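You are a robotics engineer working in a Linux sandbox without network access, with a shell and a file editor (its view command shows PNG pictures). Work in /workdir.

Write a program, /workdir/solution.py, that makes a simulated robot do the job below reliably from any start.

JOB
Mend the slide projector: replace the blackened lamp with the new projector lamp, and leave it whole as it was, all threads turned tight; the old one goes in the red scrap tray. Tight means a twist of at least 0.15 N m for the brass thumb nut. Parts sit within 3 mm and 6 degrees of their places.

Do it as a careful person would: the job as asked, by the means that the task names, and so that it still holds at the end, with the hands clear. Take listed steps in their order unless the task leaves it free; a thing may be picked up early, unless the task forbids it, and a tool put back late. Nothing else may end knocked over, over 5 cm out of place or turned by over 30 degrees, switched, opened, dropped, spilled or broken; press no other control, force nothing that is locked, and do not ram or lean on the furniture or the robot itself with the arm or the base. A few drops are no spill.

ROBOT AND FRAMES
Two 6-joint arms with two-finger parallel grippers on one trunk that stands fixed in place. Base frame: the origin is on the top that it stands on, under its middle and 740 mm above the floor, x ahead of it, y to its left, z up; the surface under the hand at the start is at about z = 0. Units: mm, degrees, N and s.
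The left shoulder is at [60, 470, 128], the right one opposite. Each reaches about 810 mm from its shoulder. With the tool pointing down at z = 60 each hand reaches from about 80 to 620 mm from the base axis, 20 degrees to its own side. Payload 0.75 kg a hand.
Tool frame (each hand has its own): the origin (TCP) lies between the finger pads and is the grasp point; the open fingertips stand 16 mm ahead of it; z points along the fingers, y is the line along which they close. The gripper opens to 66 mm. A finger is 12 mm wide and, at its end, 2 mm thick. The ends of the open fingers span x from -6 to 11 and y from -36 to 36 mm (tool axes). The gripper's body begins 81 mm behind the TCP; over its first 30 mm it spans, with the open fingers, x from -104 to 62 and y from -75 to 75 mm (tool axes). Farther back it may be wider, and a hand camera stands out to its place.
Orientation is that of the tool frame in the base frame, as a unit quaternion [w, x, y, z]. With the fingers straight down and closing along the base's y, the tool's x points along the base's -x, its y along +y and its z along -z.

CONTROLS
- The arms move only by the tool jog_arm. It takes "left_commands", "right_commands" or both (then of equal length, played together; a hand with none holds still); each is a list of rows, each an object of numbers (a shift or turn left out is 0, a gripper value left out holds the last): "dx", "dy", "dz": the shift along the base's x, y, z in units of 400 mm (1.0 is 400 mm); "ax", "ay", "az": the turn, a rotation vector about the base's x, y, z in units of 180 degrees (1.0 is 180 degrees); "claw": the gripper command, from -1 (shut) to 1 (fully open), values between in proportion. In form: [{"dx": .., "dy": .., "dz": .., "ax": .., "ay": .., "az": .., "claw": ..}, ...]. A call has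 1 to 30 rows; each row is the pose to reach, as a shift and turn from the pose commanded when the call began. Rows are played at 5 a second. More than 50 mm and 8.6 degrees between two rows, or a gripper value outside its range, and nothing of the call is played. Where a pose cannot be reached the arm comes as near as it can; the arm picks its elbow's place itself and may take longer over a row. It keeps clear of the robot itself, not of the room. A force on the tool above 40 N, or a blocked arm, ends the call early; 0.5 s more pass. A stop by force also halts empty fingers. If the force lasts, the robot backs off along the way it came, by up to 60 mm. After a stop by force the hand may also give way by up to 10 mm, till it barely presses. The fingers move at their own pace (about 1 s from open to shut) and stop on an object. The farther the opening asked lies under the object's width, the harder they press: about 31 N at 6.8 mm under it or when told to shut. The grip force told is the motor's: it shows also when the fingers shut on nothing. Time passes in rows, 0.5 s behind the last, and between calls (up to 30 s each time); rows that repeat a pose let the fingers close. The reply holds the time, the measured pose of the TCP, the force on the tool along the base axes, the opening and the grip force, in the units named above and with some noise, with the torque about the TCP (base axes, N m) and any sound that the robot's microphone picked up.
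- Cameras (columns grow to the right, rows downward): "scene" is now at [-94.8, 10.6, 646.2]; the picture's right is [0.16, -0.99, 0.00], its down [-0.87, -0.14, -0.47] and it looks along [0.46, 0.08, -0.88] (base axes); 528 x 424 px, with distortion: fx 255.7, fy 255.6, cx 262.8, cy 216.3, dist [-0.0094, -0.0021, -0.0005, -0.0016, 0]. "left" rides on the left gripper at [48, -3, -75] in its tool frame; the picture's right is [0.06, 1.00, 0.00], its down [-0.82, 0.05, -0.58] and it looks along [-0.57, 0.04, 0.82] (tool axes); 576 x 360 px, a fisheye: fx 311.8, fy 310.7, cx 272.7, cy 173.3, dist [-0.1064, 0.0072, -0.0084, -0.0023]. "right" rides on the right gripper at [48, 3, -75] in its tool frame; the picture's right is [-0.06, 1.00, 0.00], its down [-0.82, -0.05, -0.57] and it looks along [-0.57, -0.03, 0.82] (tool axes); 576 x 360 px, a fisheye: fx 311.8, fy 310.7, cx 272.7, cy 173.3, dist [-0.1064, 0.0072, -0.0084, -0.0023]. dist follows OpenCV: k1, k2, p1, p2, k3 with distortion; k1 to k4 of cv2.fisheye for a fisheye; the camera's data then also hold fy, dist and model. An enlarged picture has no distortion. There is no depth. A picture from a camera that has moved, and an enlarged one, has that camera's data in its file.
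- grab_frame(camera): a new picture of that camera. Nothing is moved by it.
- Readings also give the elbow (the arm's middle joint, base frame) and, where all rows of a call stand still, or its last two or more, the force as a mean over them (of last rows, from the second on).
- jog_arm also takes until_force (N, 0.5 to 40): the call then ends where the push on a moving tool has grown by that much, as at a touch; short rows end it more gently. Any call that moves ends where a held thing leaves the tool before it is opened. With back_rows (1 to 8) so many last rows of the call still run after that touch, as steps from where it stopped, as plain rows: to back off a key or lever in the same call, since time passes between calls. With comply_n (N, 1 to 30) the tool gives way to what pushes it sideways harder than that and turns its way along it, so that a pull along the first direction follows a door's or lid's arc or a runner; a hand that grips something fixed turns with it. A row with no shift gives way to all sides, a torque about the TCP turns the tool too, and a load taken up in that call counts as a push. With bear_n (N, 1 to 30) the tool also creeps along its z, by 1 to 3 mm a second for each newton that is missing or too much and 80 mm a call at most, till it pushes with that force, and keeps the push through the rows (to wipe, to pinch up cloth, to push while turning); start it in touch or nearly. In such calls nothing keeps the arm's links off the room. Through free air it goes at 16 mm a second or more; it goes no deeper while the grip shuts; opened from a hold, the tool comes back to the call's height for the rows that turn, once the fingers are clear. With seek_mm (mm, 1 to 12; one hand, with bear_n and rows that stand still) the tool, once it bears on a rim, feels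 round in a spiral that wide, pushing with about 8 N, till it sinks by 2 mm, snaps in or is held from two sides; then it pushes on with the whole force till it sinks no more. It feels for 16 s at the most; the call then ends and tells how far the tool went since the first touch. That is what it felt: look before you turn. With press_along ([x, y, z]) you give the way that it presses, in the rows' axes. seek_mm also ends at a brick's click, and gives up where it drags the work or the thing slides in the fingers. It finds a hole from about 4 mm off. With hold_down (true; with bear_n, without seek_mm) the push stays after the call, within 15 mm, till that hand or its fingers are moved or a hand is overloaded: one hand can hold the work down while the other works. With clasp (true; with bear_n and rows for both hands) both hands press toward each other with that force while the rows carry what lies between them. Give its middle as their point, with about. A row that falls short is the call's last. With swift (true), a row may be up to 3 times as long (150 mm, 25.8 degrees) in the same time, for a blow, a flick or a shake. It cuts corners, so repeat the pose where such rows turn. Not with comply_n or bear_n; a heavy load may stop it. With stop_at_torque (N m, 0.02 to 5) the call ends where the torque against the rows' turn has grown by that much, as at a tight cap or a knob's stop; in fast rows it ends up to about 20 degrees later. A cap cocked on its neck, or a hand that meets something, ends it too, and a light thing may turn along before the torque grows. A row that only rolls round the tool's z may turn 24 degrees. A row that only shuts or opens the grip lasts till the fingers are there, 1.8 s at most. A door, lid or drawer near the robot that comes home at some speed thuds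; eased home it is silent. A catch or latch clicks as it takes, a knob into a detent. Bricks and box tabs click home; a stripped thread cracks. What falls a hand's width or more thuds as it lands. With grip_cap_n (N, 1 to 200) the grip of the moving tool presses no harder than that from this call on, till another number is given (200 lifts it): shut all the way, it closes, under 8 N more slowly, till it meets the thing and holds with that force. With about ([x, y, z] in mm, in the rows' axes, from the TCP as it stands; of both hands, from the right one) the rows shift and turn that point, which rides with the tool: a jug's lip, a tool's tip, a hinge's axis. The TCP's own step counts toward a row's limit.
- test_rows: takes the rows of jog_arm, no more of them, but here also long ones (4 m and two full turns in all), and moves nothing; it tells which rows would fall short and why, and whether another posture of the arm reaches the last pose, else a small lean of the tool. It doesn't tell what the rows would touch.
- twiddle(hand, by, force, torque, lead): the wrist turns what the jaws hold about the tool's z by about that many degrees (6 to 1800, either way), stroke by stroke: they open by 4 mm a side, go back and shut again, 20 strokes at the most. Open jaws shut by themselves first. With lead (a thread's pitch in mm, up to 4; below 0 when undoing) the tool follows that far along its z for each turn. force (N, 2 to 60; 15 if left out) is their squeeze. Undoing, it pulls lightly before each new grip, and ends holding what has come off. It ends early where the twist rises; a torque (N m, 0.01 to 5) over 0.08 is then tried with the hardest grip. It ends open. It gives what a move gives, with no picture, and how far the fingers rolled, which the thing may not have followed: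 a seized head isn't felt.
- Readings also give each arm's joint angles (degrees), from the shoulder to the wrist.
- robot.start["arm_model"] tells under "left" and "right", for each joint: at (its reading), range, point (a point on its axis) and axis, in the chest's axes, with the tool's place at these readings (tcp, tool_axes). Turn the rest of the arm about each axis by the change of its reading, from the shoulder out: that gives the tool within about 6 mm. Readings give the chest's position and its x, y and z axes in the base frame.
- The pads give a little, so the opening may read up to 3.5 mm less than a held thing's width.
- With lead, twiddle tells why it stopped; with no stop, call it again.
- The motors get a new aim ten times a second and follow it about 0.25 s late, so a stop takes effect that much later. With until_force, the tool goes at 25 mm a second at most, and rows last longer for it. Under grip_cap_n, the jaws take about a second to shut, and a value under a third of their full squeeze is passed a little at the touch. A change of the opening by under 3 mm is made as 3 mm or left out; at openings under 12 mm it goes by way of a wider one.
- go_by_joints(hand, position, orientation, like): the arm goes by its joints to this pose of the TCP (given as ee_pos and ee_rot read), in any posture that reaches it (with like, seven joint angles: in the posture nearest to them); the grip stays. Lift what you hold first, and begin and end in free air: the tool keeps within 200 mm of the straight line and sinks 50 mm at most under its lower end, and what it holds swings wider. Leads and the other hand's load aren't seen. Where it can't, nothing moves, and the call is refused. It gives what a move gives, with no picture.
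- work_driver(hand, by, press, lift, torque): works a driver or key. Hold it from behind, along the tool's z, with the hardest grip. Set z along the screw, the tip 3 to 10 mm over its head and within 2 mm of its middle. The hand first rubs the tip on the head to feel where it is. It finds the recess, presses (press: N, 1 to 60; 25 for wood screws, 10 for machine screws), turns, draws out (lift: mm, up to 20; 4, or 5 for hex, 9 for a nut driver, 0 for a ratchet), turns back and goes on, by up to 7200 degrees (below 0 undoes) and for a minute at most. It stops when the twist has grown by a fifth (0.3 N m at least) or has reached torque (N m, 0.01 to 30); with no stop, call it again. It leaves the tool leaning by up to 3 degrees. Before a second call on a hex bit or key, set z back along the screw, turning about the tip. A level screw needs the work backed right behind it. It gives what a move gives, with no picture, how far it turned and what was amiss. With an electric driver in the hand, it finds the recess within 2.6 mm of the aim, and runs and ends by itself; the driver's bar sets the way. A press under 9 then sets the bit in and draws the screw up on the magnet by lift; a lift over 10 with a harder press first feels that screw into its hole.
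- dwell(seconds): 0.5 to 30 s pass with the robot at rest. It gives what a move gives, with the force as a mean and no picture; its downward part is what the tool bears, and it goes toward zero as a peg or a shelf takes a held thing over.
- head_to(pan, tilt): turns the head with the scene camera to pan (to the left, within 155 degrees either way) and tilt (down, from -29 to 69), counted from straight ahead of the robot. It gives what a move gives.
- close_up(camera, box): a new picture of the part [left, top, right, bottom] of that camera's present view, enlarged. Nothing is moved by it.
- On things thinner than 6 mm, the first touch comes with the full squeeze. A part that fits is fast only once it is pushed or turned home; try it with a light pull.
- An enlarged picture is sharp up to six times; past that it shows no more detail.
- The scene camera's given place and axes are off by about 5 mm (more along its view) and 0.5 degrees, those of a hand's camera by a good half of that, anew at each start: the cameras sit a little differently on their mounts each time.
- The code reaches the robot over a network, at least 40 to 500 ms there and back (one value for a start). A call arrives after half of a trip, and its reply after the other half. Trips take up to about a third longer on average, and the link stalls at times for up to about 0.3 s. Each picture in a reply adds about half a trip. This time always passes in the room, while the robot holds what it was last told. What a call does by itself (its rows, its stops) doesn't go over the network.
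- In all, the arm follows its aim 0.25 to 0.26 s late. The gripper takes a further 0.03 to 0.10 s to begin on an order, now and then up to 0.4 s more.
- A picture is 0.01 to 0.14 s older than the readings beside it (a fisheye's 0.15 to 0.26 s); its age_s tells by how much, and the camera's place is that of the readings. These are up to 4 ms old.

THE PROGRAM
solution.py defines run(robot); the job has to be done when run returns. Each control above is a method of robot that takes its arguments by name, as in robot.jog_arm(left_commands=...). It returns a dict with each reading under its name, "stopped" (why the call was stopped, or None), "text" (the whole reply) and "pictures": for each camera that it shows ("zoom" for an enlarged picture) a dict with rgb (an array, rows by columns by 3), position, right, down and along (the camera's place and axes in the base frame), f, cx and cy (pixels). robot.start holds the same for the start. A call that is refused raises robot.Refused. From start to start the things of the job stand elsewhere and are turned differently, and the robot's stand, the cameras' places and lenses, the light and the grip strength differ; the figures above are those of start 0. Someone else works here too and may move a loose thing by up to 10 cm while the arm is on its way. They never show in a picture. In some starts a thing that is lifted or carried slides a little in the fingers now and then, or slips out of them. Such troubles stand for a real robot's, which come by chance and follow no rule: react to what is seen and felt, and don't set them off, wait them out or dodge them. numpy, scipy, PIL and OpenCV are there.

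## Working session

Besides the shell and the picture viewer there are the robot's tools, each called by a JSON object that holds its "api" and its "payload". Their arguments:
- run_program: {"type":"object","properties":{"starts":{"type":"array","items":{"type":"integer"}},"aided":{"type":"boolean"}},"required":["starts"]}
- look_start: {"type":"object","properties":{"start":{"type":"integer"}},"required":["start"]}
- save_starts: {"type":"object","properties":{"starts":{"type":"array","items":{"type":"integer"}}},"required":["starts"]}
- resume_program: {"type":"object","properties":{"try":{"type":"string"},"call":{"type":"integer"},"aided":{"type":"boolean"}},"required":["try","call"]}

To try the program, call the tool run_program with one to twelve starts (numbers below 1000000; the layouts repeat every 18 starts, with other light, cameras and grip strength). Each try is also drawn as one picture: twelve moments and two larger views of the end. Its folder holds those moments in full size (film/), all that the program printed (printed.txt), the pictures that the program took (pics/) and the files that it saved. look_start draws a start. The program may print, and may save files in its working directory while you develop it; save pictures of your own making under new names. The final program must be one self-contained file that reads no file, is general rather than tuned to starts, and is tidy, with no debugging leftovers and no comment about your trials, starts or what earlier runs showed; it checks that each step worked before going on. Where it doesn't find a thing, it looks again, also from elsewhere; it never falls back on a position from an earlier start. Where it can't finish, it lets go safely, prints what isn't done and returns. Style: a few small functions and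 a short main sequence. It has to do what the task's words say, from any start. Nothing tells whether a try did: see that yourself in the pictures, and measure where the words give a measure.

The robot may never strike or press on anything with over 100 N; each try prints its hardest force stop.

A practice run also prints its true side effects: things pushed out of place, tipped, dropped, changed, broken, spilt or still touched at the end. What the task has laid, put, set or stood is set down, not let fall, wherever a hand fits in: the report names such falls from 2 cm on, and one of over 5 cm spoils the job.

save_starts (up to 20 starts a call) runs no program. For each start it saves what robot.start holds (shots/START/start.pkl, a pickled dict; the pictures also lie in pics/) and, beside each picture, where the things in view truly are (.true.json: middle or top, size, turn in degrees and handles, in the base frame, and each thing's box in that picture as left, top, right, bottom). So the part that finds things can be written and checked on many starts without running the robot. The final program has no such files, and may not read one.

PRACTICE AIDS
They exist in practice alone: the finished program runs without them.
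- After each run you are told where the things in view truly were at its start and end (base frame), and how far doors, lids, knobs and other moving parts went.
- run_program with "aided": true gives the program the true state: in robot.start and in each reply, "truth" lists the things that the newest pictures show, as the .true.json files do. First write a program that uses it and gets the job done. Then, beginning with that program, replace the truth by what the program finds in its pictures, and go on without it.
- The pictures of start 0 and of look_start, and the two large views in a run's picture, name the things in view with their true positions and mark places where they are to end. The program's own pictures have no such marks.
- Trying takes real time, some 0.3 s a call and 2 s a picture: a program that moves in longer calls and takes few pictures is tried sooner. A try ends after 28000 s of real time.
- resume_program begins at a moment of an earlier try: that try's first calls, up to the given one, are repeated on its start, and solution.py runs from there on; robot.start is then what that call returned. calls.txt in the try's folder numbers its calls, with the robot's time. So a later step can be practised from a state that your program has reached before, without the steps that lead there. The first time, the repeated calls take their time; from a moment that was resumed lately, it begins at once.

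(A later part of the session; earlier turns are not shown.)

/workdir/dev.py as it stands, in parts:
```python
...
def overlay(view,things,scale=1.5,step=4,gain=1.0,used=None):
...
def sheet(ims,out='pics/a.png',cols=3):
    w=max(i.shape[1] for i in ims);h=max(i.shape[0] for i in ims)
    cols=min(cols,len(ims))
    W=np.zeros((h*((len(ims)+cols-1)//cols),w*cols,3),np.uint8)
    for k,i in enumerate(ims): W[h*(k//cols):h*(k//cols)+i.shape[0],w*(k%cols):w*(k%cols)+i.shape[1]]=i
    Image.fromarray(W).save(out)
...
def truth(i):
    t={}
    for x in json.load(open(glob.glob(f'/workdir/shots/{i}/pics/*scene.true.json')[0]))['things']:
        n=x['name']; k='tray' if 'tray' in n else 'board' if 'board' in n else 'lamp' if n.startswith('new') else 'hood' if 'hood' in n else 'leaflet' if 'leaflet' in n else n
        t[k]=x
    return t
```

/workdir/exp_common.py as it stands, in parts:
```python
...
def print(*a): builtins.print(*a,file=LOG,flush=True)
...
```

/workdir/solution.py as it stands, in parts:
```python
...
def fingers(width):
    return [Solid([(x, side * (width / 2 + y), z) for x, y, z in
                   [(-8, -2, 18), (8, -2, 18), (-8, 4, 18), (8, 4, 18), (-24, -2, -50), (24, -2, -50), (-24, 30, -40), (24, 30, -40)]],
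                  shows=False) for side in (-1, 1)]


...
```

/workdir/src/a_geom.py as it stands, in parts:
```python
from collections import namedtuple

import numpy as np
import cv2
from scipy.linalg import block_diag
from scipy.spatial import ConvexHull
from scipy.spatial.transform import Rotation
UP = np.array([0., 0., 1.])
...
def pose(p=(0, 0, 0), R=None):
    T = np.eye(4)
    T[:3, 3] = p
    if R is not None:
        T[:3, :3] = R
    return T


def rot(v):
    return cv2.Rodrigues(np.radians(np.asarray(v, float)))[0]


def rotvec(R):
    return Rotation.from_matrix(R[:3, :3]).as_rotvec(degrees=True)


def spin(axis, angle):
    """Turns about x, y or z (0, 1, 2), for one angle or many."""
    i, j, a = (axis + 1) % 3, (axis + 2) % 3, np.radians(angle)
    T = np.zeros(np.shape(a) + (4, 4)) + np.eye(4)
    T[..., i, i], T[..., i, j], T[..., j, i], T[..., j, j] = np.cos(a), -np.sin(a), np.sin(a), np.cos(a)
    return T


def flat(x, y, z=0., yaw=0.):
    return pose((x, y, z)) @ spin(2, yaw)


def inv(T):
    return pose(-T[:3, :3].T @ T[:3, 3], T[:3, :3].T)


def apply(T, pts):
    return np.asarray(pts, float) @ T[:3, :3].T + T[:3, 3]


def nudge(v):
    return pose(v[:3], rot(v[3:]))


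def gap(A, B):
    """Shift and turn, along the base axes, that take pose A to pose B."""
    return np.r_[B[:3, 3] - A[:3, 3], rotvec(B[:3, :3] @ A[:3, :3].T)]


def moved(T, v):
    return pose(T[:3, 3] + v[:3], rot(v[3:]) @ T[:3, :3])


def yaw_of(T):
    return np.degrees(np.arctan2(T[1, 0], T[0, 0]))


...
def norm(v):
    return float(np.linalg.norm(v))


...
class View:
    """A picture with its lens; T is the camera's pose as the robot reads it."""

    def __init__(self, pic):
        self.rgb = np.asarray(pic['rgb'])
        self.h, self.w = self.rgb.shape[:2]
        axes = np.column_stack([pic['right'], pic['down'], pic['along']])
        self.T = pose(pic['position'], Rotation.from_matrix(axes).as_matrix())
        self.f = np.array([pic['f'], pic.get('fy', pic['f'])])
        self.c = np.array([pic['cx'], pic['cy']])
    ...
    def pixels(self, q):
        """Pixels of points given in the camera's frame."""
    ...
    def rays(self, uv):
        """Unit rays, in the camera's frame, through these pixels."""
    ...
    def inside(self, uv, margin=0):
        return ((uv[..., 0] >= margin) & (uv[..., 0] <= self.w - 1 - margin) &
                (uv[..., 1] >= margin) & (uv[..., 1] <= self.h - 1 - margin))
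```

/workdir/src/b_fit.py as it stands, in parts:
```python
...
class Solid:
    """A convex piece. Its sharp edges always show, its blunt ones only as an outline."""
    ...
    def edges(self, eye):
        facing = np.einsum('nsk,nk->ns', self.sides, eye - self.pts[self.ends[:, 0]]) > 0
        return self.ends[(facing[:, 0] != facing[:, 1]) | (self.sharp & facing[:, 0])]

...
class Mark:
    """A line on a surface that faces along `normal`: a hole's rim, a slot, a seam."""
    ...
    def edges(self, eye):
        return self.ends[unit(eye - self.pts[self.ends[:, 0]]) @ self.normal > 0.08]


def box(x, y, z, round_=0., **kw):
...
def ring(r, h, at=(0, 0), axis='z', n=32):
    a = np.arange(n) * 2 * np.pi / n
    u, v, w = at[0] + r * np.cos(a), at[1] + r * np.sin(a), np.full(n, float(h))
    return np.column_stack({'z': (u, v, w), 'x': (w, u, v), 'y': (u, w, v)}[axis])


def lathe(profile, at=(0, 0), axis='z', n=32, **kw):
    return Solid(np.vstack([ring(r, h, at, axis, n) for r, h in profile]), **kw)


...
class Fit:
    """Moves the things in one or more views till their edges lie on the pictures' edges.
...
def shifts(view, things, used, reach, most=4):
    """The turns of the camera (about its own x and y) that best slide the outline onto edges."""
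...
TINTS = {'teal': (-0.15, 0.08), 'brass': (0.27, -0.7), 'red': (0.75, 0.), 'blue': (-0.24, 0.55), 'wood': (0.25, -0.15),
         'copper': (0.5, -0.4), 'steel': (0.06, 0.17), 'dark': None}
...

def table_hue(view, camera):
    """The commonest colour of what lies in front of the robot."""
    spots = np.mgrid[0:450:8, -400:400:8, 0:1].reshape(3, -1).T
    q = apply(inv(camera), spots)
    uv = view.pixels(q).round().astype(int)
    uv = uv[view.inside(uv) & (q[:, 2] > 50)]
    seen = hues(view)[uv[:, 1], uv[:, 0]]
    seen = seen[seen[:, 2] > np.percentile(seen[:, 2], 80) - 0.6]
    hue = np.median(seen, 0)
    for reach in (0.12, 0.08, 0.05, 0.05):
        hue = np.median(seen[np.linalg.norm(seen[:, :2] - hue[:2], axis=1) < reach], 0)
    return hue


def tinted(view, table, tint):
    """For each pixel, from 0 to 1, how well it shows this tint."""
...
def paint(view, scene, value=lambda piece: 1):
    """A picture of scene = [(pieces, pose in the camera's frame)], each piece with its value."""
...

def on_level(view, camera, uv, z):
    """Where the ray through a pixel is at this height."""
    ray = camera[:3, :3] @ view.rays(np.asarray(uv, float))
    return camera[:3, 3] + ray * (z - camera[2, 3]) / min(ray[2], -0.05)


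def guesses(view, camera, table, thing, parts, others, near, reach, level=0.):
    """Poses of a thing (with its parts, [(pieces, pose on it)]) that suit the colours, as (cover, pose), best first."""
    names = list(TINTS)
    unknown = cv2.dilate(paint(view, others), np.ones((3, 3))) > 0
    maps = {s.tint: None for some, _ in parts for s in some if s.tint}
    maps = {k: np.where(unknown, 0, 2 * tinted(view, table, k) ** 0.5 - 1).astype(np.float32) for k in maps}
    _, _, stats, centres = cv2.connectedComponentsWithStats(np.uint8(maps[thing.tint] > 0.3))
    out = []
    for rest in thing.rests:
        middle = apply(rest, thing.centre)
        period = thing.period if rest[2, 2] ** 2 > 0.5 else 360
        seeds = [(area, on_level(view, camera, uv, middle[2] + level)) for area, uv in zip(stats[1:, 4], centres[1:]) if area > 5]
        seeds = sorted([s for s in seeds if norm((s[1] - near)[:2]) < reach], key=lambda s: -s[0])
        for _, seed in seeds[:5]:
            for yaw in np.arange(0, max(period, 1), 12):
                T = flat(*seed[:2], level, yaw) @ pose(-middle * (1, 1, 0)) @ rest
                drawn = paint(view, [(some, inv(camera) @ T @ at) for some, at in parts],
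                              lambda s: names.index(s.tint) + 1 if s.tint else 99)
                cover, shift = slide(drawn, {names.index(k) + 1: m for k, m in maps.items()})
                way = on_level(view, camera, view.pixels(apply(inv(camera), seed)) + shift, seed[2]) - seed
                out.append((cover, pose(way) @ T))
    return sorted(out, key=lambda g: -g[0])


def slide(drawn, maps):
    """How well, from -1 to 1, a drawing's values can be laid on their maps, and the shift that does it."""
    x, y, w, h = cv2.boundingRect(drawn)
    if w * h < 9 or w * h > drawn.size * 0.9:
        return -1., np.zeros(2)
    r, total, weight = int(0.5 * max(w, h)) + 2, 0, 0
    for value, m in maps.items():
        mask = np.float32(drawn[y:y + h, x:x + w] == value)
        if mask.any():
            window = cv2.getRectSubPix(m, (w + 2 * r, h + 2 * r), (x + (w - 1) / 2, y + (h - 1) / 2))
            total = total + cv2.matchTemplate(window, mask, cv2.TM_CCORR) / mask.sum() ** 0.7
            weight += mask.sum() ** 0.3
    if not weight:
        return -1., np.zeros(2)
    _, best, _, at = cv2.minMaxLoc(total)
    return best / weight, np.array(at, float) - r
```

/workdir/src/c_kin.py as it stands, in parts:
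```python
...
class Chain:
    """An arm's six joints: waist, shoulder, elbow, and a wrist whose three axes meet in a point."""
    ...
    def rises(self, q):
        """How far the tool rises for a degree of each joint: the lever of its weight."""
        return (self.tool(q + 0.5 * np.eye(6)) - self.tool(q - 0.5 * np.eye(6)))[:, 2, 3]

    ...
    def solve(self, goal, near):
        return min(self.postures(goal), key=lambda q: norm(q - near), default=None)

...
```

View /workdir/pics/m.png

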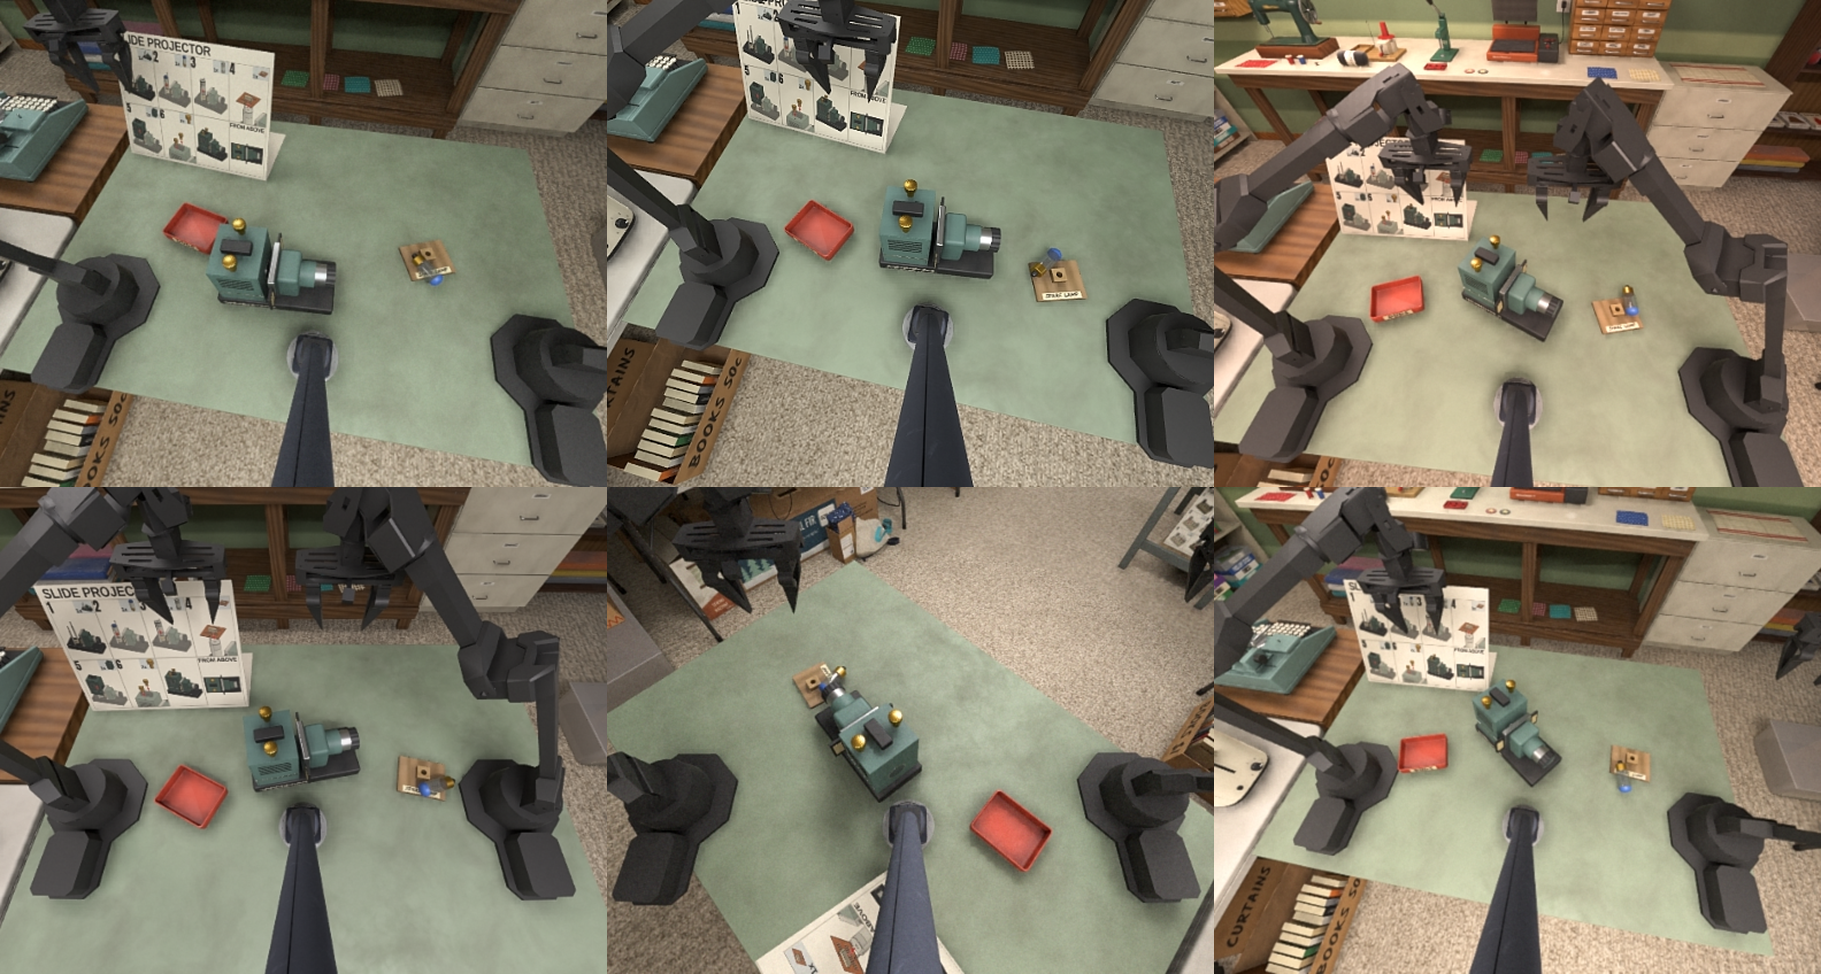

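View /workdir/pics/m2.png

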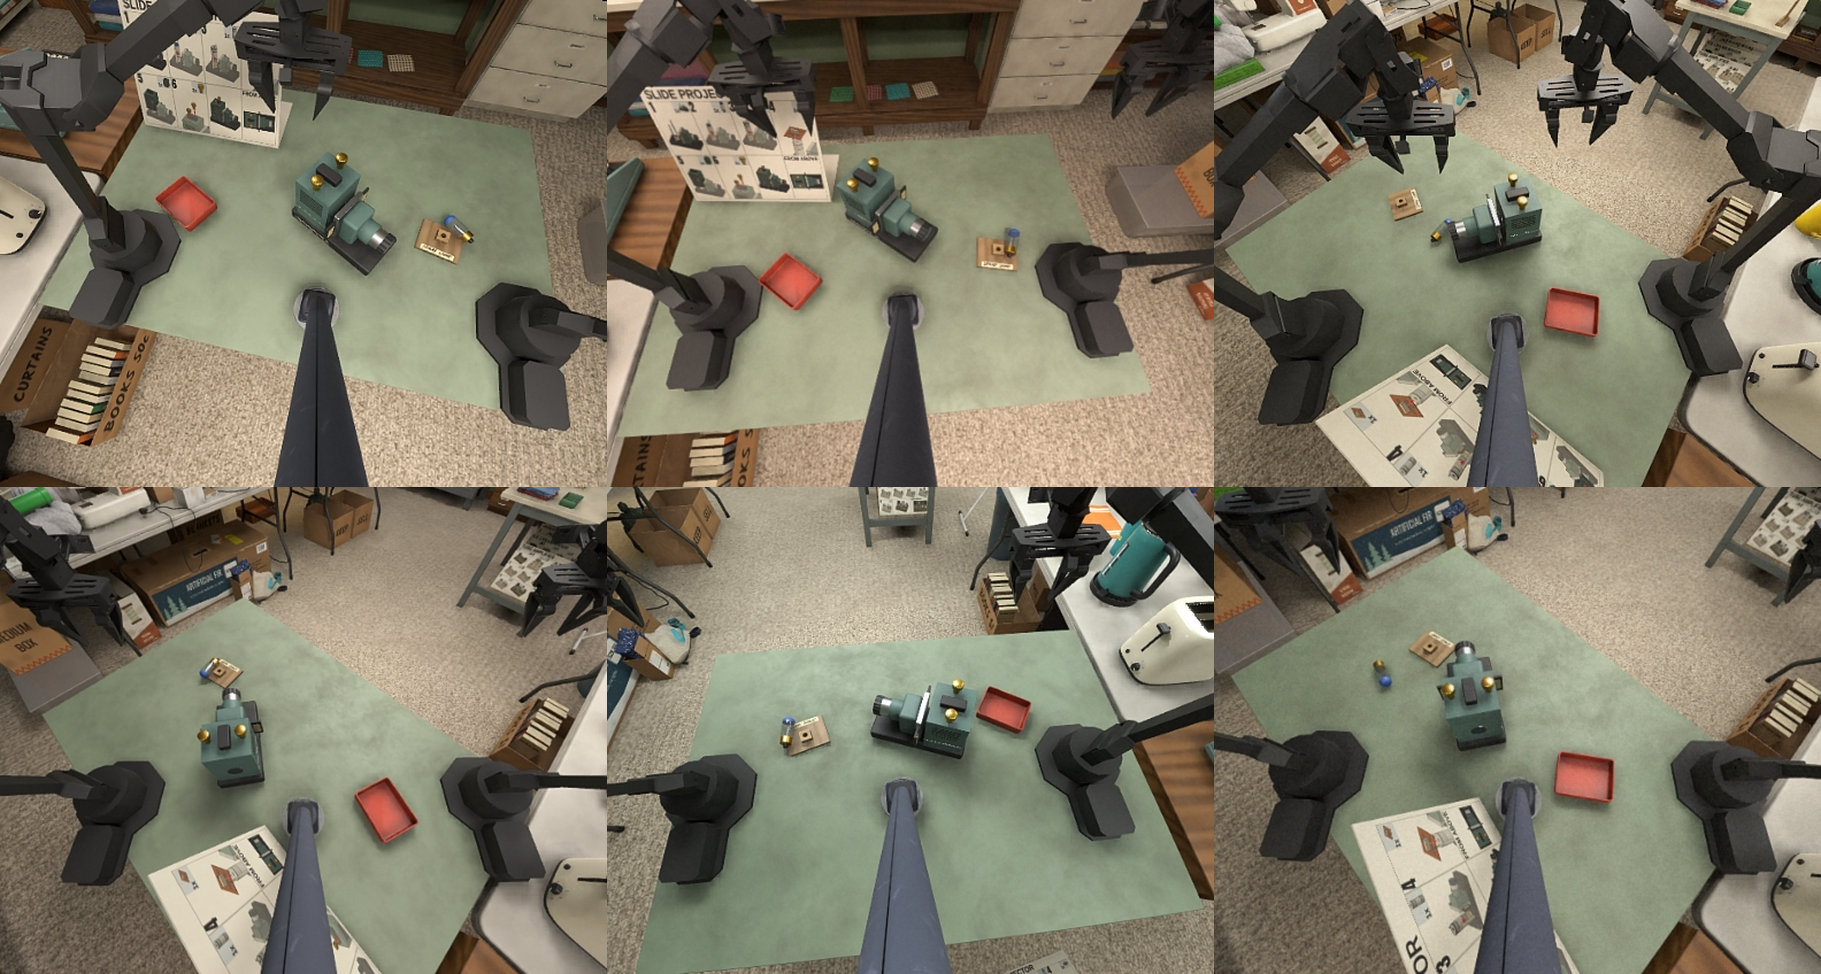

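View /workdir/pics/m3.png

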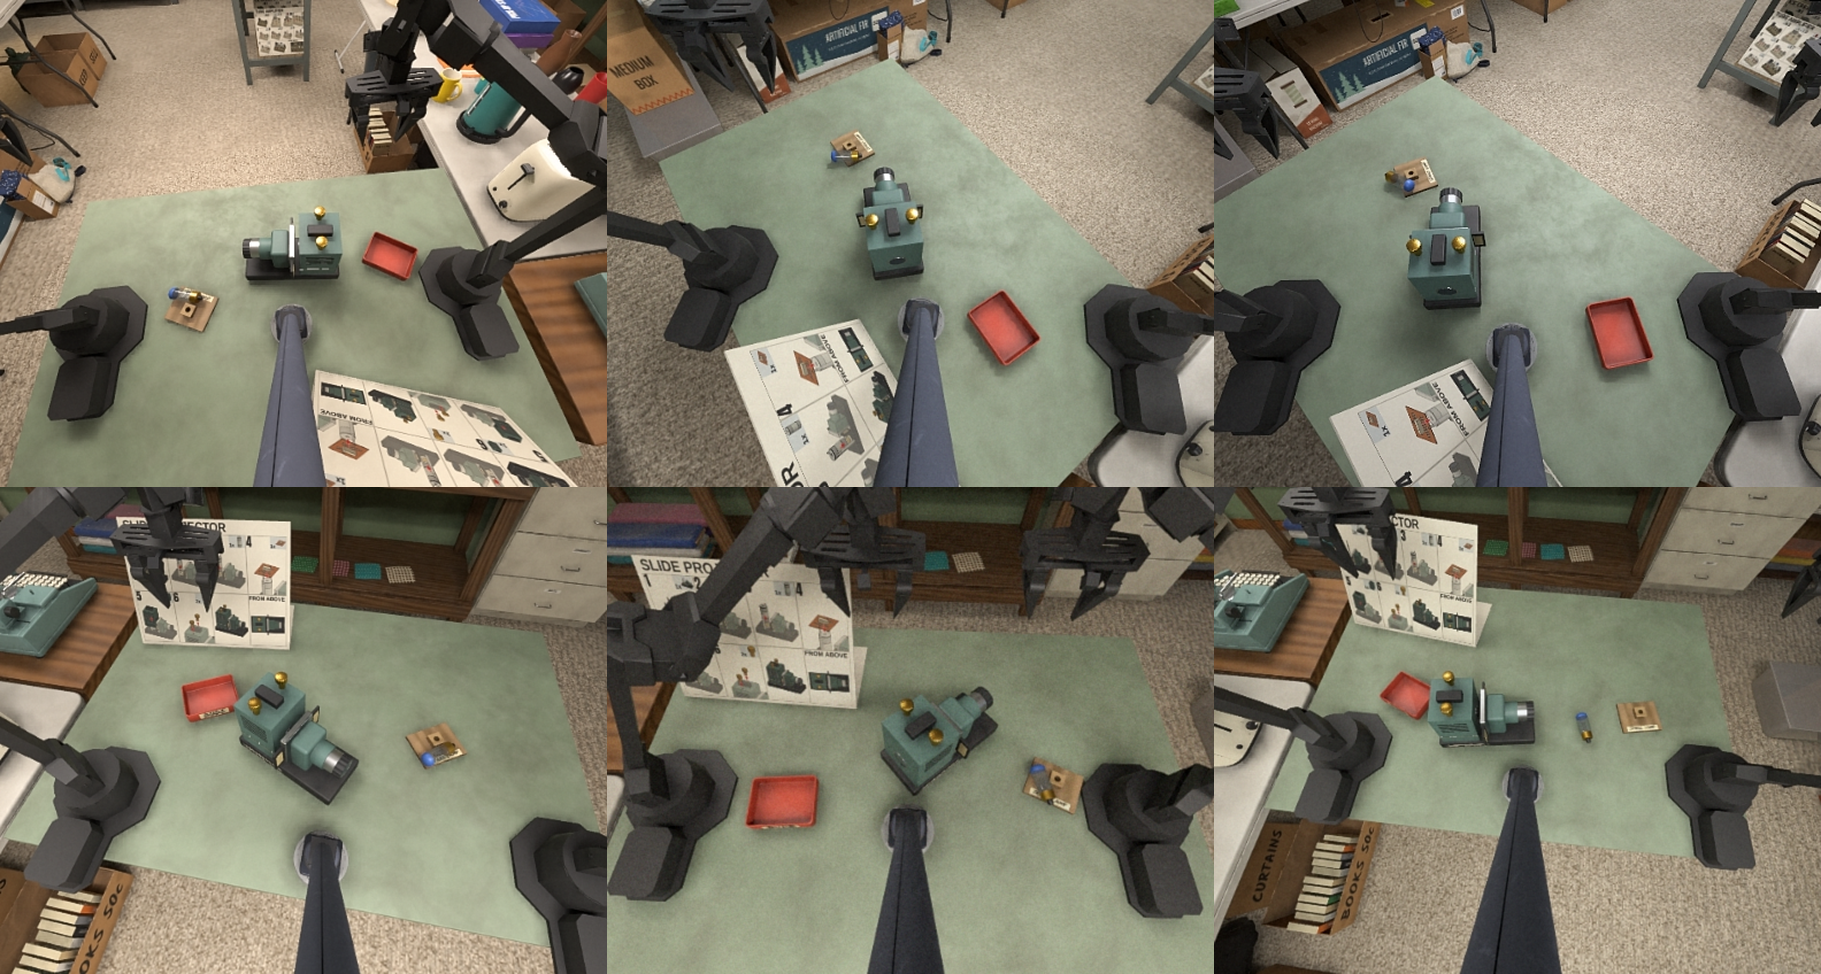

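```bash
cd /workdir; cat > t2.py <<'E'
from dev import *
S=pickle.load(open('shots/0/start.pkl','rb'))
c=Chain(S,'left'); print(c.upper,c.fore,c.hand,c.lean,c.shoulder,c.range)
print(S.keys()); print(S['text'][:1500])
E
python3 t2.py; cat mkexp.sh mkres.py; tail -20 runs/013_start0/log.txt | cut -c1-330; tail -5 runs/013_start0/calls.txt | cut -c1-300; ls runs/013_start0
```

```text
305.93512384164063 299.916738445856 199.74270950400168 11.230930513832993 [ 60. 470. 128.] [[-175.  175.]
 [-104.   70.]
 [   2.  178.]
 [-175.  175.]
 [-105.  126.]
 [-175.  175.]]
dict_keys(['stopped', 'text', 'time_s', 'left_ee_pos', 'left_ee_rot', 'left_force', 'left_ft_torque', 'left_gripper_width', 'left_finger_force', 'left_joint angles', 'left_elbow', 'right_ee_pos', 'right_ee_rot', 'right_force', 'right_ft_torque', 'right_gripper_width', 'right_finger_force', 'right_joint angles', 'right_elbow', 'chest position', 'chest axes', 'head pan, tilt', 'pictures', 'arm_model'])
time_s: 0.0
left_ee_pos: [364.9, 430.7, 318.5]
left_ee_rot: [-0.01, 0.0, 1.0, 0.001]
left_force: [-0.7, -0.3, 0.1]
left_ft_torque: [-0.01, 0.01, 0.02]
left_gripper_width: 66.0
left_finger_force: 0.1
left_joint angles: [7.4, -6.8, 0.0, 80.3, 0.0, 107.7, 7.4]
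left_elbow: [84.1, 467.0, 433.0]
right_ee_pos: [300.4, -469.6, 324.5]
right_ee_rot: [-0.007, -0.003, 1.0, 0.0]
right_force: [0.6, -0.5, -0.1]
right_ft_torque: [0.03, 0.0, 0.0]
right_gripper_width: 66.0
right_finger_force: 0.1
right_joint angles: [0.1, -19.1, 0.0, 91.0, 0.0, 109.0, -0.4]
right_elbow: [17.9, -470.1, 431.1]
chest position: [-0.2, -0.1, 128.1]
chest axes: [[1.0, 0.0, 0.0], [0.0, 1.0, 0.0], [0.0, 0.0, 1.0]]
head pan, tilt: [9.2, 61.9]
#!/bin/bash
cd /workdir; cat src/[a-y]_*.py exp_common.py "$1" > solution.py
import sys,pickle,base64,zlib
st=open(sys.argv[1],'rb').read()
s=open('solution.py').read()
open('solution.py','w').write(s+'\nimport base64,zlib\nSTATE=pickle.loads(zlib.decompress(base64.b64decode(%r)))\n'%base64.b64encode(zlib.compress(st)))
c seen [-0.15  0.43 -1.28 -0.09 -0.04 -0.06] 0.75
c seen [-0.26  0.16  0.   -0.   -0.    0.02] 0.77
c seen [ 0.03  0.22 -0.39  0.03 -0.11 -0.04] 0.76
at t 432.4 P [ -0.4   0.6 114.2] lean [0. 0.] j6 78 F [-0.3, -0.6, 2.2] M [0.03, 0.01, -0.02] w 45.3 0.0 None []
grip t 434.6 P [ -0.1   0.1 112.6] lean [0.2 0. ] j6 78 F [0.0, -0.5, 0.0] M [-0.18, -0.06, 0.05] w 30.9 18.2 None []
DUMP ogrip 434.6 417.2
lift t 436.1 P [ -0.3  -0.1 115.9] lean [-0.  -0.1] j6 78 F [0.0, 0.0, -4.5] M [-0.1, -0.04, 0.04] w 30.9 18.1 None ['heard: pop']
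lift t 437.7 P [ -0.1   0.1 118. ] lean [-0.1  0. ] j6 78 F [1.2, -0.3, -2.9] M [-0.17, -0.01, -0.03] w 30.9 17.7 None []
lift t 439.4 P [ -0.8  -0.6 121.4] lean [-0.3 -0. ] j6 78 F [0.4, 1.5, -4.2] M [-0.05, -0.04, 0.01] w 30.9 18.5 None []
lift t 441.1 P [ -0.5   0.1 125.6] lean [-0.3 -0.1] j6 78 F [0.5, -0.6, -3.1] M [-0.03, -0.03, -0.02] w 30.9 18.3 None []
lift t 442.8 P [  0.3   0.1 131.3] lean [-0.3 -0.2] j6 78 F [0.2, -0.2, -4.4] M [-0.02, -0.04, -0.05] w 30.9 18.0 None []
lift t 445.0 P [  0.1  -0.3 147.2] lean [-0.3 -0.2] j6 78 F [-0.2, 0.3, -3.8] M [-0.04, -0.02, 0.03] w 30.9 17.4 None []
lift t 448.5 P [  0.   -0.7 197.6] lean [-0.6  0. ] j6 78 F [0.8, 0.4, -3.2] M [-0.07, 0.01, -0.05] w 30.6 18.0 None []
lift t 453.2 P [ -2.9  -0.2 282.3] lean [ 0.6 -0. ] j6 78 F [-0.4, 2.8, -4.1] M [-0.04, -0.01, 0.05] w 30.6 18.2 None []
oup [('p chimney', [217.0, 479.0, 50.0], [44.0, 46.0, 100.0], -90.0, 0), ('at baffle', [331.0, 487.0, 9.0], [82.0, 94.0, 17.0], 0.0, 0), ('lamp hood', [385.0, 213.0, 73.0], [94.0, 106.0, 145.0], -87.0, 0), ('ctor lamp', [234.0, -230.0, 24.0], [32.0, 32.0, 87.0], -48.0, 90), ('thumb nut', [328.0, 71.0, 16.0], [24.0, 24.0, 32.0], 
oup [('p chimney', [217.0, 479.0, 50.0], [44.0, 46.0, 100.0], -90.0, 0), ('at baffle', [331.0, 487.0, 9.0], [82.0, 94.0, 17.0], 0.0, 0), ('lamp hood', [385.0, 213.0, 73.0], [94.0, 106.0, 145.0], -87.0, 0), ('ctor lamp', [234.0, -230.0, 24.0], [32.0, 32.0, 87.0], -48.0, 90), ('thumb nut', [328.0, 71.0, 16.0], [24.0, 24.0, 32.0], 
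DUMP oup 453.2 417.2
sock seen [ 0.98 -0.83 -1.57 -0.1  -0.1  -0.06] 0.61
295 453.5 s close_up
296 454.1 s close_up
297 454.5 s close_up
298 455.8 s jog_arm
299 456.1 s close_up
calls.txt
data.pkl
film
film.png
log.txt
ogrip.pkl
oup.pkl
pics
printed.txt
solution.py
```

```bash
cd /workdir; cp -r src old/src2; python3 - <<'E'
import re
s=open('src/b_fit.py').read()
s=s.replace("def table_hue(view, camera):","def table_hue(view):").replace("q = apply(inv(camera), spots)","q = apply(inv(view.T), spots)")
s=s.replace('''def on_level(view, camera, uv, z):
    """Where the ray through a pixel is at this height."""
    ray = camera[:3, :3] @ view.rays(np.asarray(uv, float))
    return camera[:3, 3] + ray * (z - camera[2, 3]) / min(ray[2], -0.05)
''','''def on_level(view, uv, z):
    """Where the ray through a pixel is at this height."""
    ray = view.T[:3, :3] @ view.rays(np.asarray(uv, float))
    return view.T[:3, 3] + ray * (z - view.T[2, 3]) / min(ray[2], -0.05)
''')
a=s.index('def guesses('); b=s.index('def slide(')
s=s[:a]+'''def guesses(view, thing, parts, others, likely):
    """Poses of a thing on the table (with its parts, [(pieces, pose on it)]) that suit the colours, best first.

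    others: what else is known to be in the picture; likely(point) tells where the thing may be."""
    names, table, eye = list(TINTS), table_hue(view), inv(view.T)
    unknown = cv2.dilate(paint(view, others), np.ones((3, 3))) > 0
    maps = {k: np.where(unknown, 0, 2 * tinted(view, table, k) ** 0.5 - 1).astype(np.float32)
            for k in {s.tint for some, _ in parts for s in some if s.tint}}
    _, _, stats, centres = cv2.connectedComponentsWithStats(np.uint8(maps[thing.tint] > 0.3))
    blobs = [centres[i] for i in np.argsort(-stats[:, 4]) if i and stats[i, 4] > 5]
    out = []
    for rest in thing.rests:
        middle = apply(rest, thing.centre)
        period = thing.period if rest[2, 2] ** 2 > 0.5 else 360
        for seed in [p for p in (on_level(view, uv, middle[2]) for uv in blobs[:60]) if likely(p)][:5]:
            for yaw in np.arange(0, max(period, 1), 12):
                T = flat(*seed[:2], 0, yaw) @ pose(-middle * (1, 1, 0)) @ rest
                drawn = paint(view, [(some, eye @ T @ at) for some, at in parts], lambda s: names.index(s.tint) + 1 if s.tint else 99)
                cover, shift = slide(drawn, {names.index(k) + 1: m for k, m in maps.items()})
                out.append((cover, pose(on_level(view, view.pixels(apply(eye, seed)) + shift, seed[2]) - seed) @ T))
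    distinct = []
    for cover, T in sorted(out, key=lambda g: -g[0]):
        if cover > 0.05 and all(norm(gap(T, other) * (1, 1, 1, 0.8, 0.8, 0.8)) > 30 for other in distinct):
            distinct.append(T)
        if len(distinct) == 4:
            break
    return distinct


'''+s[b:]
open('src/b_fit.py','w').write(s)
s=open('src/a_geom.py').read()
s=s.replace('''"""A picture with its lens; T is the camera's pose as the robot reads it."""''','''"""A picture with its lens; T is the camera's pose."""''')
s=s.replace('''def apply(T, pts):
    return np.asarray(pts, float) @ T[:3, :3].T + T[:3, 3]
''','''def apply(T, pts):
    """Points moved by one pose or by many."""
    return np.asarray(pts, float) @ np.swapaxes(T[..., :3, :3], -1, -2) + (T[:3, 3] if T.ndim == 2 else T[:, None, :3, 3])
''')
s=s.replace("from collections import namedtuple\n","from collections import namedtuple\nfrom itertools import product\n").replace("from scipy.linalg import block_diag\n","from scipy import ndimage\nfrom scipy.linalg import block_diag\n")
s=s.replace('''def yaw_of(T):''','''def raised(T, by):
    return pose(by * UP) @ T


def backed(T, by):
    return T @ pose(-by * UP)


def yaw_of(T):''')
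open('src/a_geom.py','w').write(s)
s=open('src/c_kin.py').read()
s=s.replace('''        return (self.tool(q + 0.5 * np.eye(6)) - self.tool(q - 0.5 * np.eye(6)))[:, 2, 3]''','''        z = self.tool(q[..., None, :] + 0.1 * np.eye(7)[:, 1:])[..., 2, 3]
        return (z[..., 1:] - z[..., :1]) / 0.1''')
open('src/c_kin.py','w').write(s)
E
cat > src/d_shapes.py <<'E'


# ---------------------------------------------------------------- the things
# The projector's frame has its origin on the table under the lamp, with x toward the lens.
# Every other thing has its origin in the middle of its underside.

Hold = namedtuple('Hold', 'T width')        # the tool's pose in a thing's frame, and what the jaws then span
DOWN = np.diag([-1., 1, -1, 1])             # a tool that points down
TIPS = np.array([2.5, 0, 15.8])             # the middle between the fingertips


class Shape:
    """Pieces to be seen, and boxes (low corner, high corner) to keep clear of."""

    def __init__(self, pieces, boxes=None):
        self.pieces = pieces
        self.boxes = np.array(boxes or bounds(pieces), float)
        self.skin = np.vstack([skin(*b) for b in self.boxes])
        low, high = self.skin.min(0), self.skin.max(0)
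        self.centre, self.size = (low + high) / 2, high - low

    def distance(self, pts):
        far = np.linalg.norm(np.maximum(np.abs(pts - self.centre) - self.size / 2, 0), axis=1)
        near = pts[far < 40, None]
        out = np.maximum(self.boxes[:, 0] - near, near - self.boxes[:, 1])
        far[far < 40] = (np.linalg.norm(np.maximum(out, 0), axis=2) + np.minimum(out.max(2), 0)).min(1)
        return far


class Thing(Shape):
    """T is its pose on what it is `on`: an arm, the projector, or None for the table.

    period: the turn after which it looks the same (0 if round); rests: how it can lie about;
    seat: its place on the projector; mouths: heights over the seat at which it meets something that it must fit."""

    def __init__(self, name, pieces, tint, period, rests=(np.eye(4),), boxes=None,
                 seat=None, mouths=(), holds=(), side_holds=(), squeeze=20, weight=0., push=6):
        super().__init__(pieces, boxes)
        self.name, self.tint, self.period, self.rests = name, tint, period, rests
        self.seat, self.mouths, self.holds, self.side_holds = seat, mouths, holds, side_holds
        self.squeeze, self.weight, self.push = squeeze, weight, push
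        self.corners = np.vstack([s.pts for s in pieces])
        self.on, self.T = None, None

    def now(self):
        return self.T if self.on is None else self.on.now() @ self.T

    def put_at(self, T, on):
        self.on, self.T = on, T if on is None else inv(on.now()) @ T

    def middle(self):
        return apply(self.now(), self.centre)

    def upright(self):
        return self.now()[2, 2] > 0.8


def bounds(pieces):
    return [(s.pts.min(0), s.pts.max(0)) for s in pieces if isinstance(s, Solid)]


def skin(low, high, step=16):
    """Points on a box."""
    grid = np.stack(np.meshgrid(*[np.linspace(a, b, int((b - a) / step) + 2) for a, b in zip(low, high)]), -1).reshape(-1, 3)
    return grid[(np.isclose(grid, low) | np.isclose(grid, high)).any(1)]


def blocks(*spans):
    return Shape([box(*s) for s in spans])


def from_above(depth, width, yaws, tilts=(0,), tips=TIPS):
    """Holds with the fingertips down to this height of the thing."""
    return [Hold(flat(0, 0, depth + abs(tilt) / 12, yaw) @ DOWN @ spin(1, tilt) @ pose(-tips), width)
            for tilt in tilts for yaw in yaws]


def from_side(places, past=(8, 4), tilts=(0, -20, 20)):
    """Holds across a round thing at (height, width), with the fingertips so far past its axis."""
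    return [Hold(flat(0, 0, height) @ spin(1, 90 + tilt) @ spin(2, flip) @ pose(p * UP - TIPS), width)
            for p in past for height, width in places for tilt in tilts for flip in (0, 180)]


def lying(radius):
    return pose(radius * UP) @ spin(1, 90)


def rounded(x, y, r, z):
    corners = np.repeat([(1, 1, 0), (-1, 1, 0), (-1, -1, 0), (1, -1, 0)], 4, 0)
    return corners * (x - r, y - r, 0) + ring(r, z, n=16)


def make_projector():
    body = [box((-58.8, 190.8), (-58.8, 58.8), (0, 34), 4, tint='dark'), box((59, 72), (-45, 45), (30, 125), 2.5),
            box((72, 116), (-36, 36), (26, 120), 7.7, tint='teal'), box((62.2, 68), (-74.8, 74.8), (64, 111.7)),
            lathe([(27, 110), (27, 146.2)], (0, 84), 'x', tint='teal'), lathe([(24, 140), (24, 168)], (0, 84), 'x'),
            lathe([(25, 167), (25, 186)], (0, 84), 'x', tint='dark')]
    posts = [lathe(profile, (0, y), n=16) for y in (-38, 38)
             for profile in ([(5.5, 34), (5.5, 139)], [(2.9, 139), (2.9, 173.5), (2.3, 174.4)])]
    socket = [lathe([(19, 34), (19, 46)]), Mark(ring(6.3, 44), UP)]
    return Thing('projector', body + posts + socket, 'teal', 360)


def make_nut(y):
    pieces = [lathe([(11.7, 19.5), (11.7, 31)], tint='brass'), lathe([(6.5, 0), (6.5, 19.6)], tint='brass')]
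    return Thing('thumb nut', pieces, 'brass', 0, (np.eye(4), lying(6.5) @ spin(1, -15)), seat=flat(0, y, 162), mouths=(12.4,),
                 holds=from_above(13, 23.4, (0, 90, 180, 270), tips=TIPS * UP), side_holds=from_side([(25, 23.4)], (6,)))


def make_hood():
    pieces = [box((-47, 47), (-53, 53), (0, 128), tint='teal'), box((-28, 28), (-12, 12), (127, 145.3), 3, tint='dark')]
    tilts = (0, -12, 12, -22, 22, -32, 32)
    return Thing('hood', pieces, 'teal', 180, seat=flat(0, 0, 34), mouths=(107, 15), squeeze=200, weight=1.,
                 holds=from_above(131.5, 24, (0, 180), tilts) + from_above(131.5, 56, (90, 270), tilts[1:]))


def make_baffle():
    slots = [Mark([(-30, y - 0.9, 1.5), (30, y - 0.9, 1.5), (30, y + 0.9, 1.5), (-30, y + 0.9, 1.5)], UP)
             for y in (-26, -20, -14, 14, 20, 26)]
    pieces = [box((-41, 41), (-47, 47), (0, 1.5), tint='copper'), box((-18, 18), (-6, 6), (0, 17), 2)] + slots
    return Thing('heat baffle', pieces, 'copper', 180, seat=flat(0, 0, 139), mouths=(35.4,), squeeze=200,
                 holds=from_above(5, 12, (0, 180), (0, -12, 12)))


def make_chimney():
    pieces = [lathe([(22, 0), (22, 100)]), Mark(ring(5.5, 100), UP), lathe([(22, 99), (22, 100)], tint='steel', shows=False)]
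    return Thing('chimney', pieces, 'steel', 0, (np.eye(4), lying(22)), seat=flat(0, 0, 34), mouths=(84, 12),
                 holds=from_above(80, 44, (70, 110, 250, 290), (0, -12, 12)), side_holds=from_side([(45, 44), (15, 44)]))


def make_lamp(name, dome):
    pieces = [lathe([(3.9, 0), (5.9, 2.8), (5.9, 11.5)], n=16), lathe([(14.4, 11.5), (14.4, 27.7)], tint='brass'),
              lathe([(14.4, 27.7), (16, 32), (16, 73)], hides=dome == 'dark'),
              lathe([(16, 73), (15.2, 80), (10.8, 85), (1, 87.5)], tint=dome)]
    return Thing(name, pieces, 'brass' if dome == 'dark' else dome, 0, (lying(18),), seat=flat(0, 0, 35), mouths=(11,), push=20,
                 holds=from_above(62.5, 32, (70, 110, 250, 290)),
                 side_holds=from_side([(40, 32), (34, 32), (46, 32), (20, 28.8), (58, 32), (68, 32)]))


def make_tray():
    pieces = [Solid(np.vstack([rounded(64, 49, 9, 0), rounded(65, 50, 9, 29.5)]), 'red', sharp=100, hides=False),
              Mark(rounded(62, 47, 6, 30), UP)]
    walls = [((-65, -50, 0), (-62, 50, 30)), ((62, -50, 0), (65, 50, 30)), ((-65, -50, 0), (65, -47, 30)), ((-65, 47, 0), (65, 50, 30))]
    return Thing('scrap tray', pieces, 'red', 180, boxes=walls + [((-65, -50, 0), (65, 50, 3))])


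def make_board():
    pieces = [box((-55, 55), (-45, 45), (0, 7.6), tint='wood'), box((-15, 15), (-7, 23), (7.6, 20.8), tint='wood'),
              Mark(ring(6.7, 20.8, (0, 8)), UP)]
    return Thing('lamp board', pieces, 'wood', 360)


# ---------------------------------------------------------------- the robot's own shape

def make_finger(side):
    """A finger in the tool's frame, with the jaws shut; it is seen a little too thick, so that it hides its own edges."""
    z = np.r_[np.linspace(15.8, -50, 9), -78]
    x0, x1, y0, y1 = (np.interp(-z, (-15.8, 50), ends) for ends in ((-0.9, -24.7), (8.7, 24.1), (0, 6.5), (1.8, 23.1)))
    corners = np.array([[(x, side * y, h) for x in (a, b) for y in (c, d)] for a, b, c, d, h in zip(x0, x1, y0, y1, z)])
    finger = Shape([Solid(np.vstack([corners[[0, -2, -1]].reshape(-1, 3) + d for d in product((-1, 1), (-0.8, 0.8), (0.6,))]))],
                   [(corners[i:i + 2].min((0, 1)), corners[i:i + 2].max((0, 1))) for i in range(9)])
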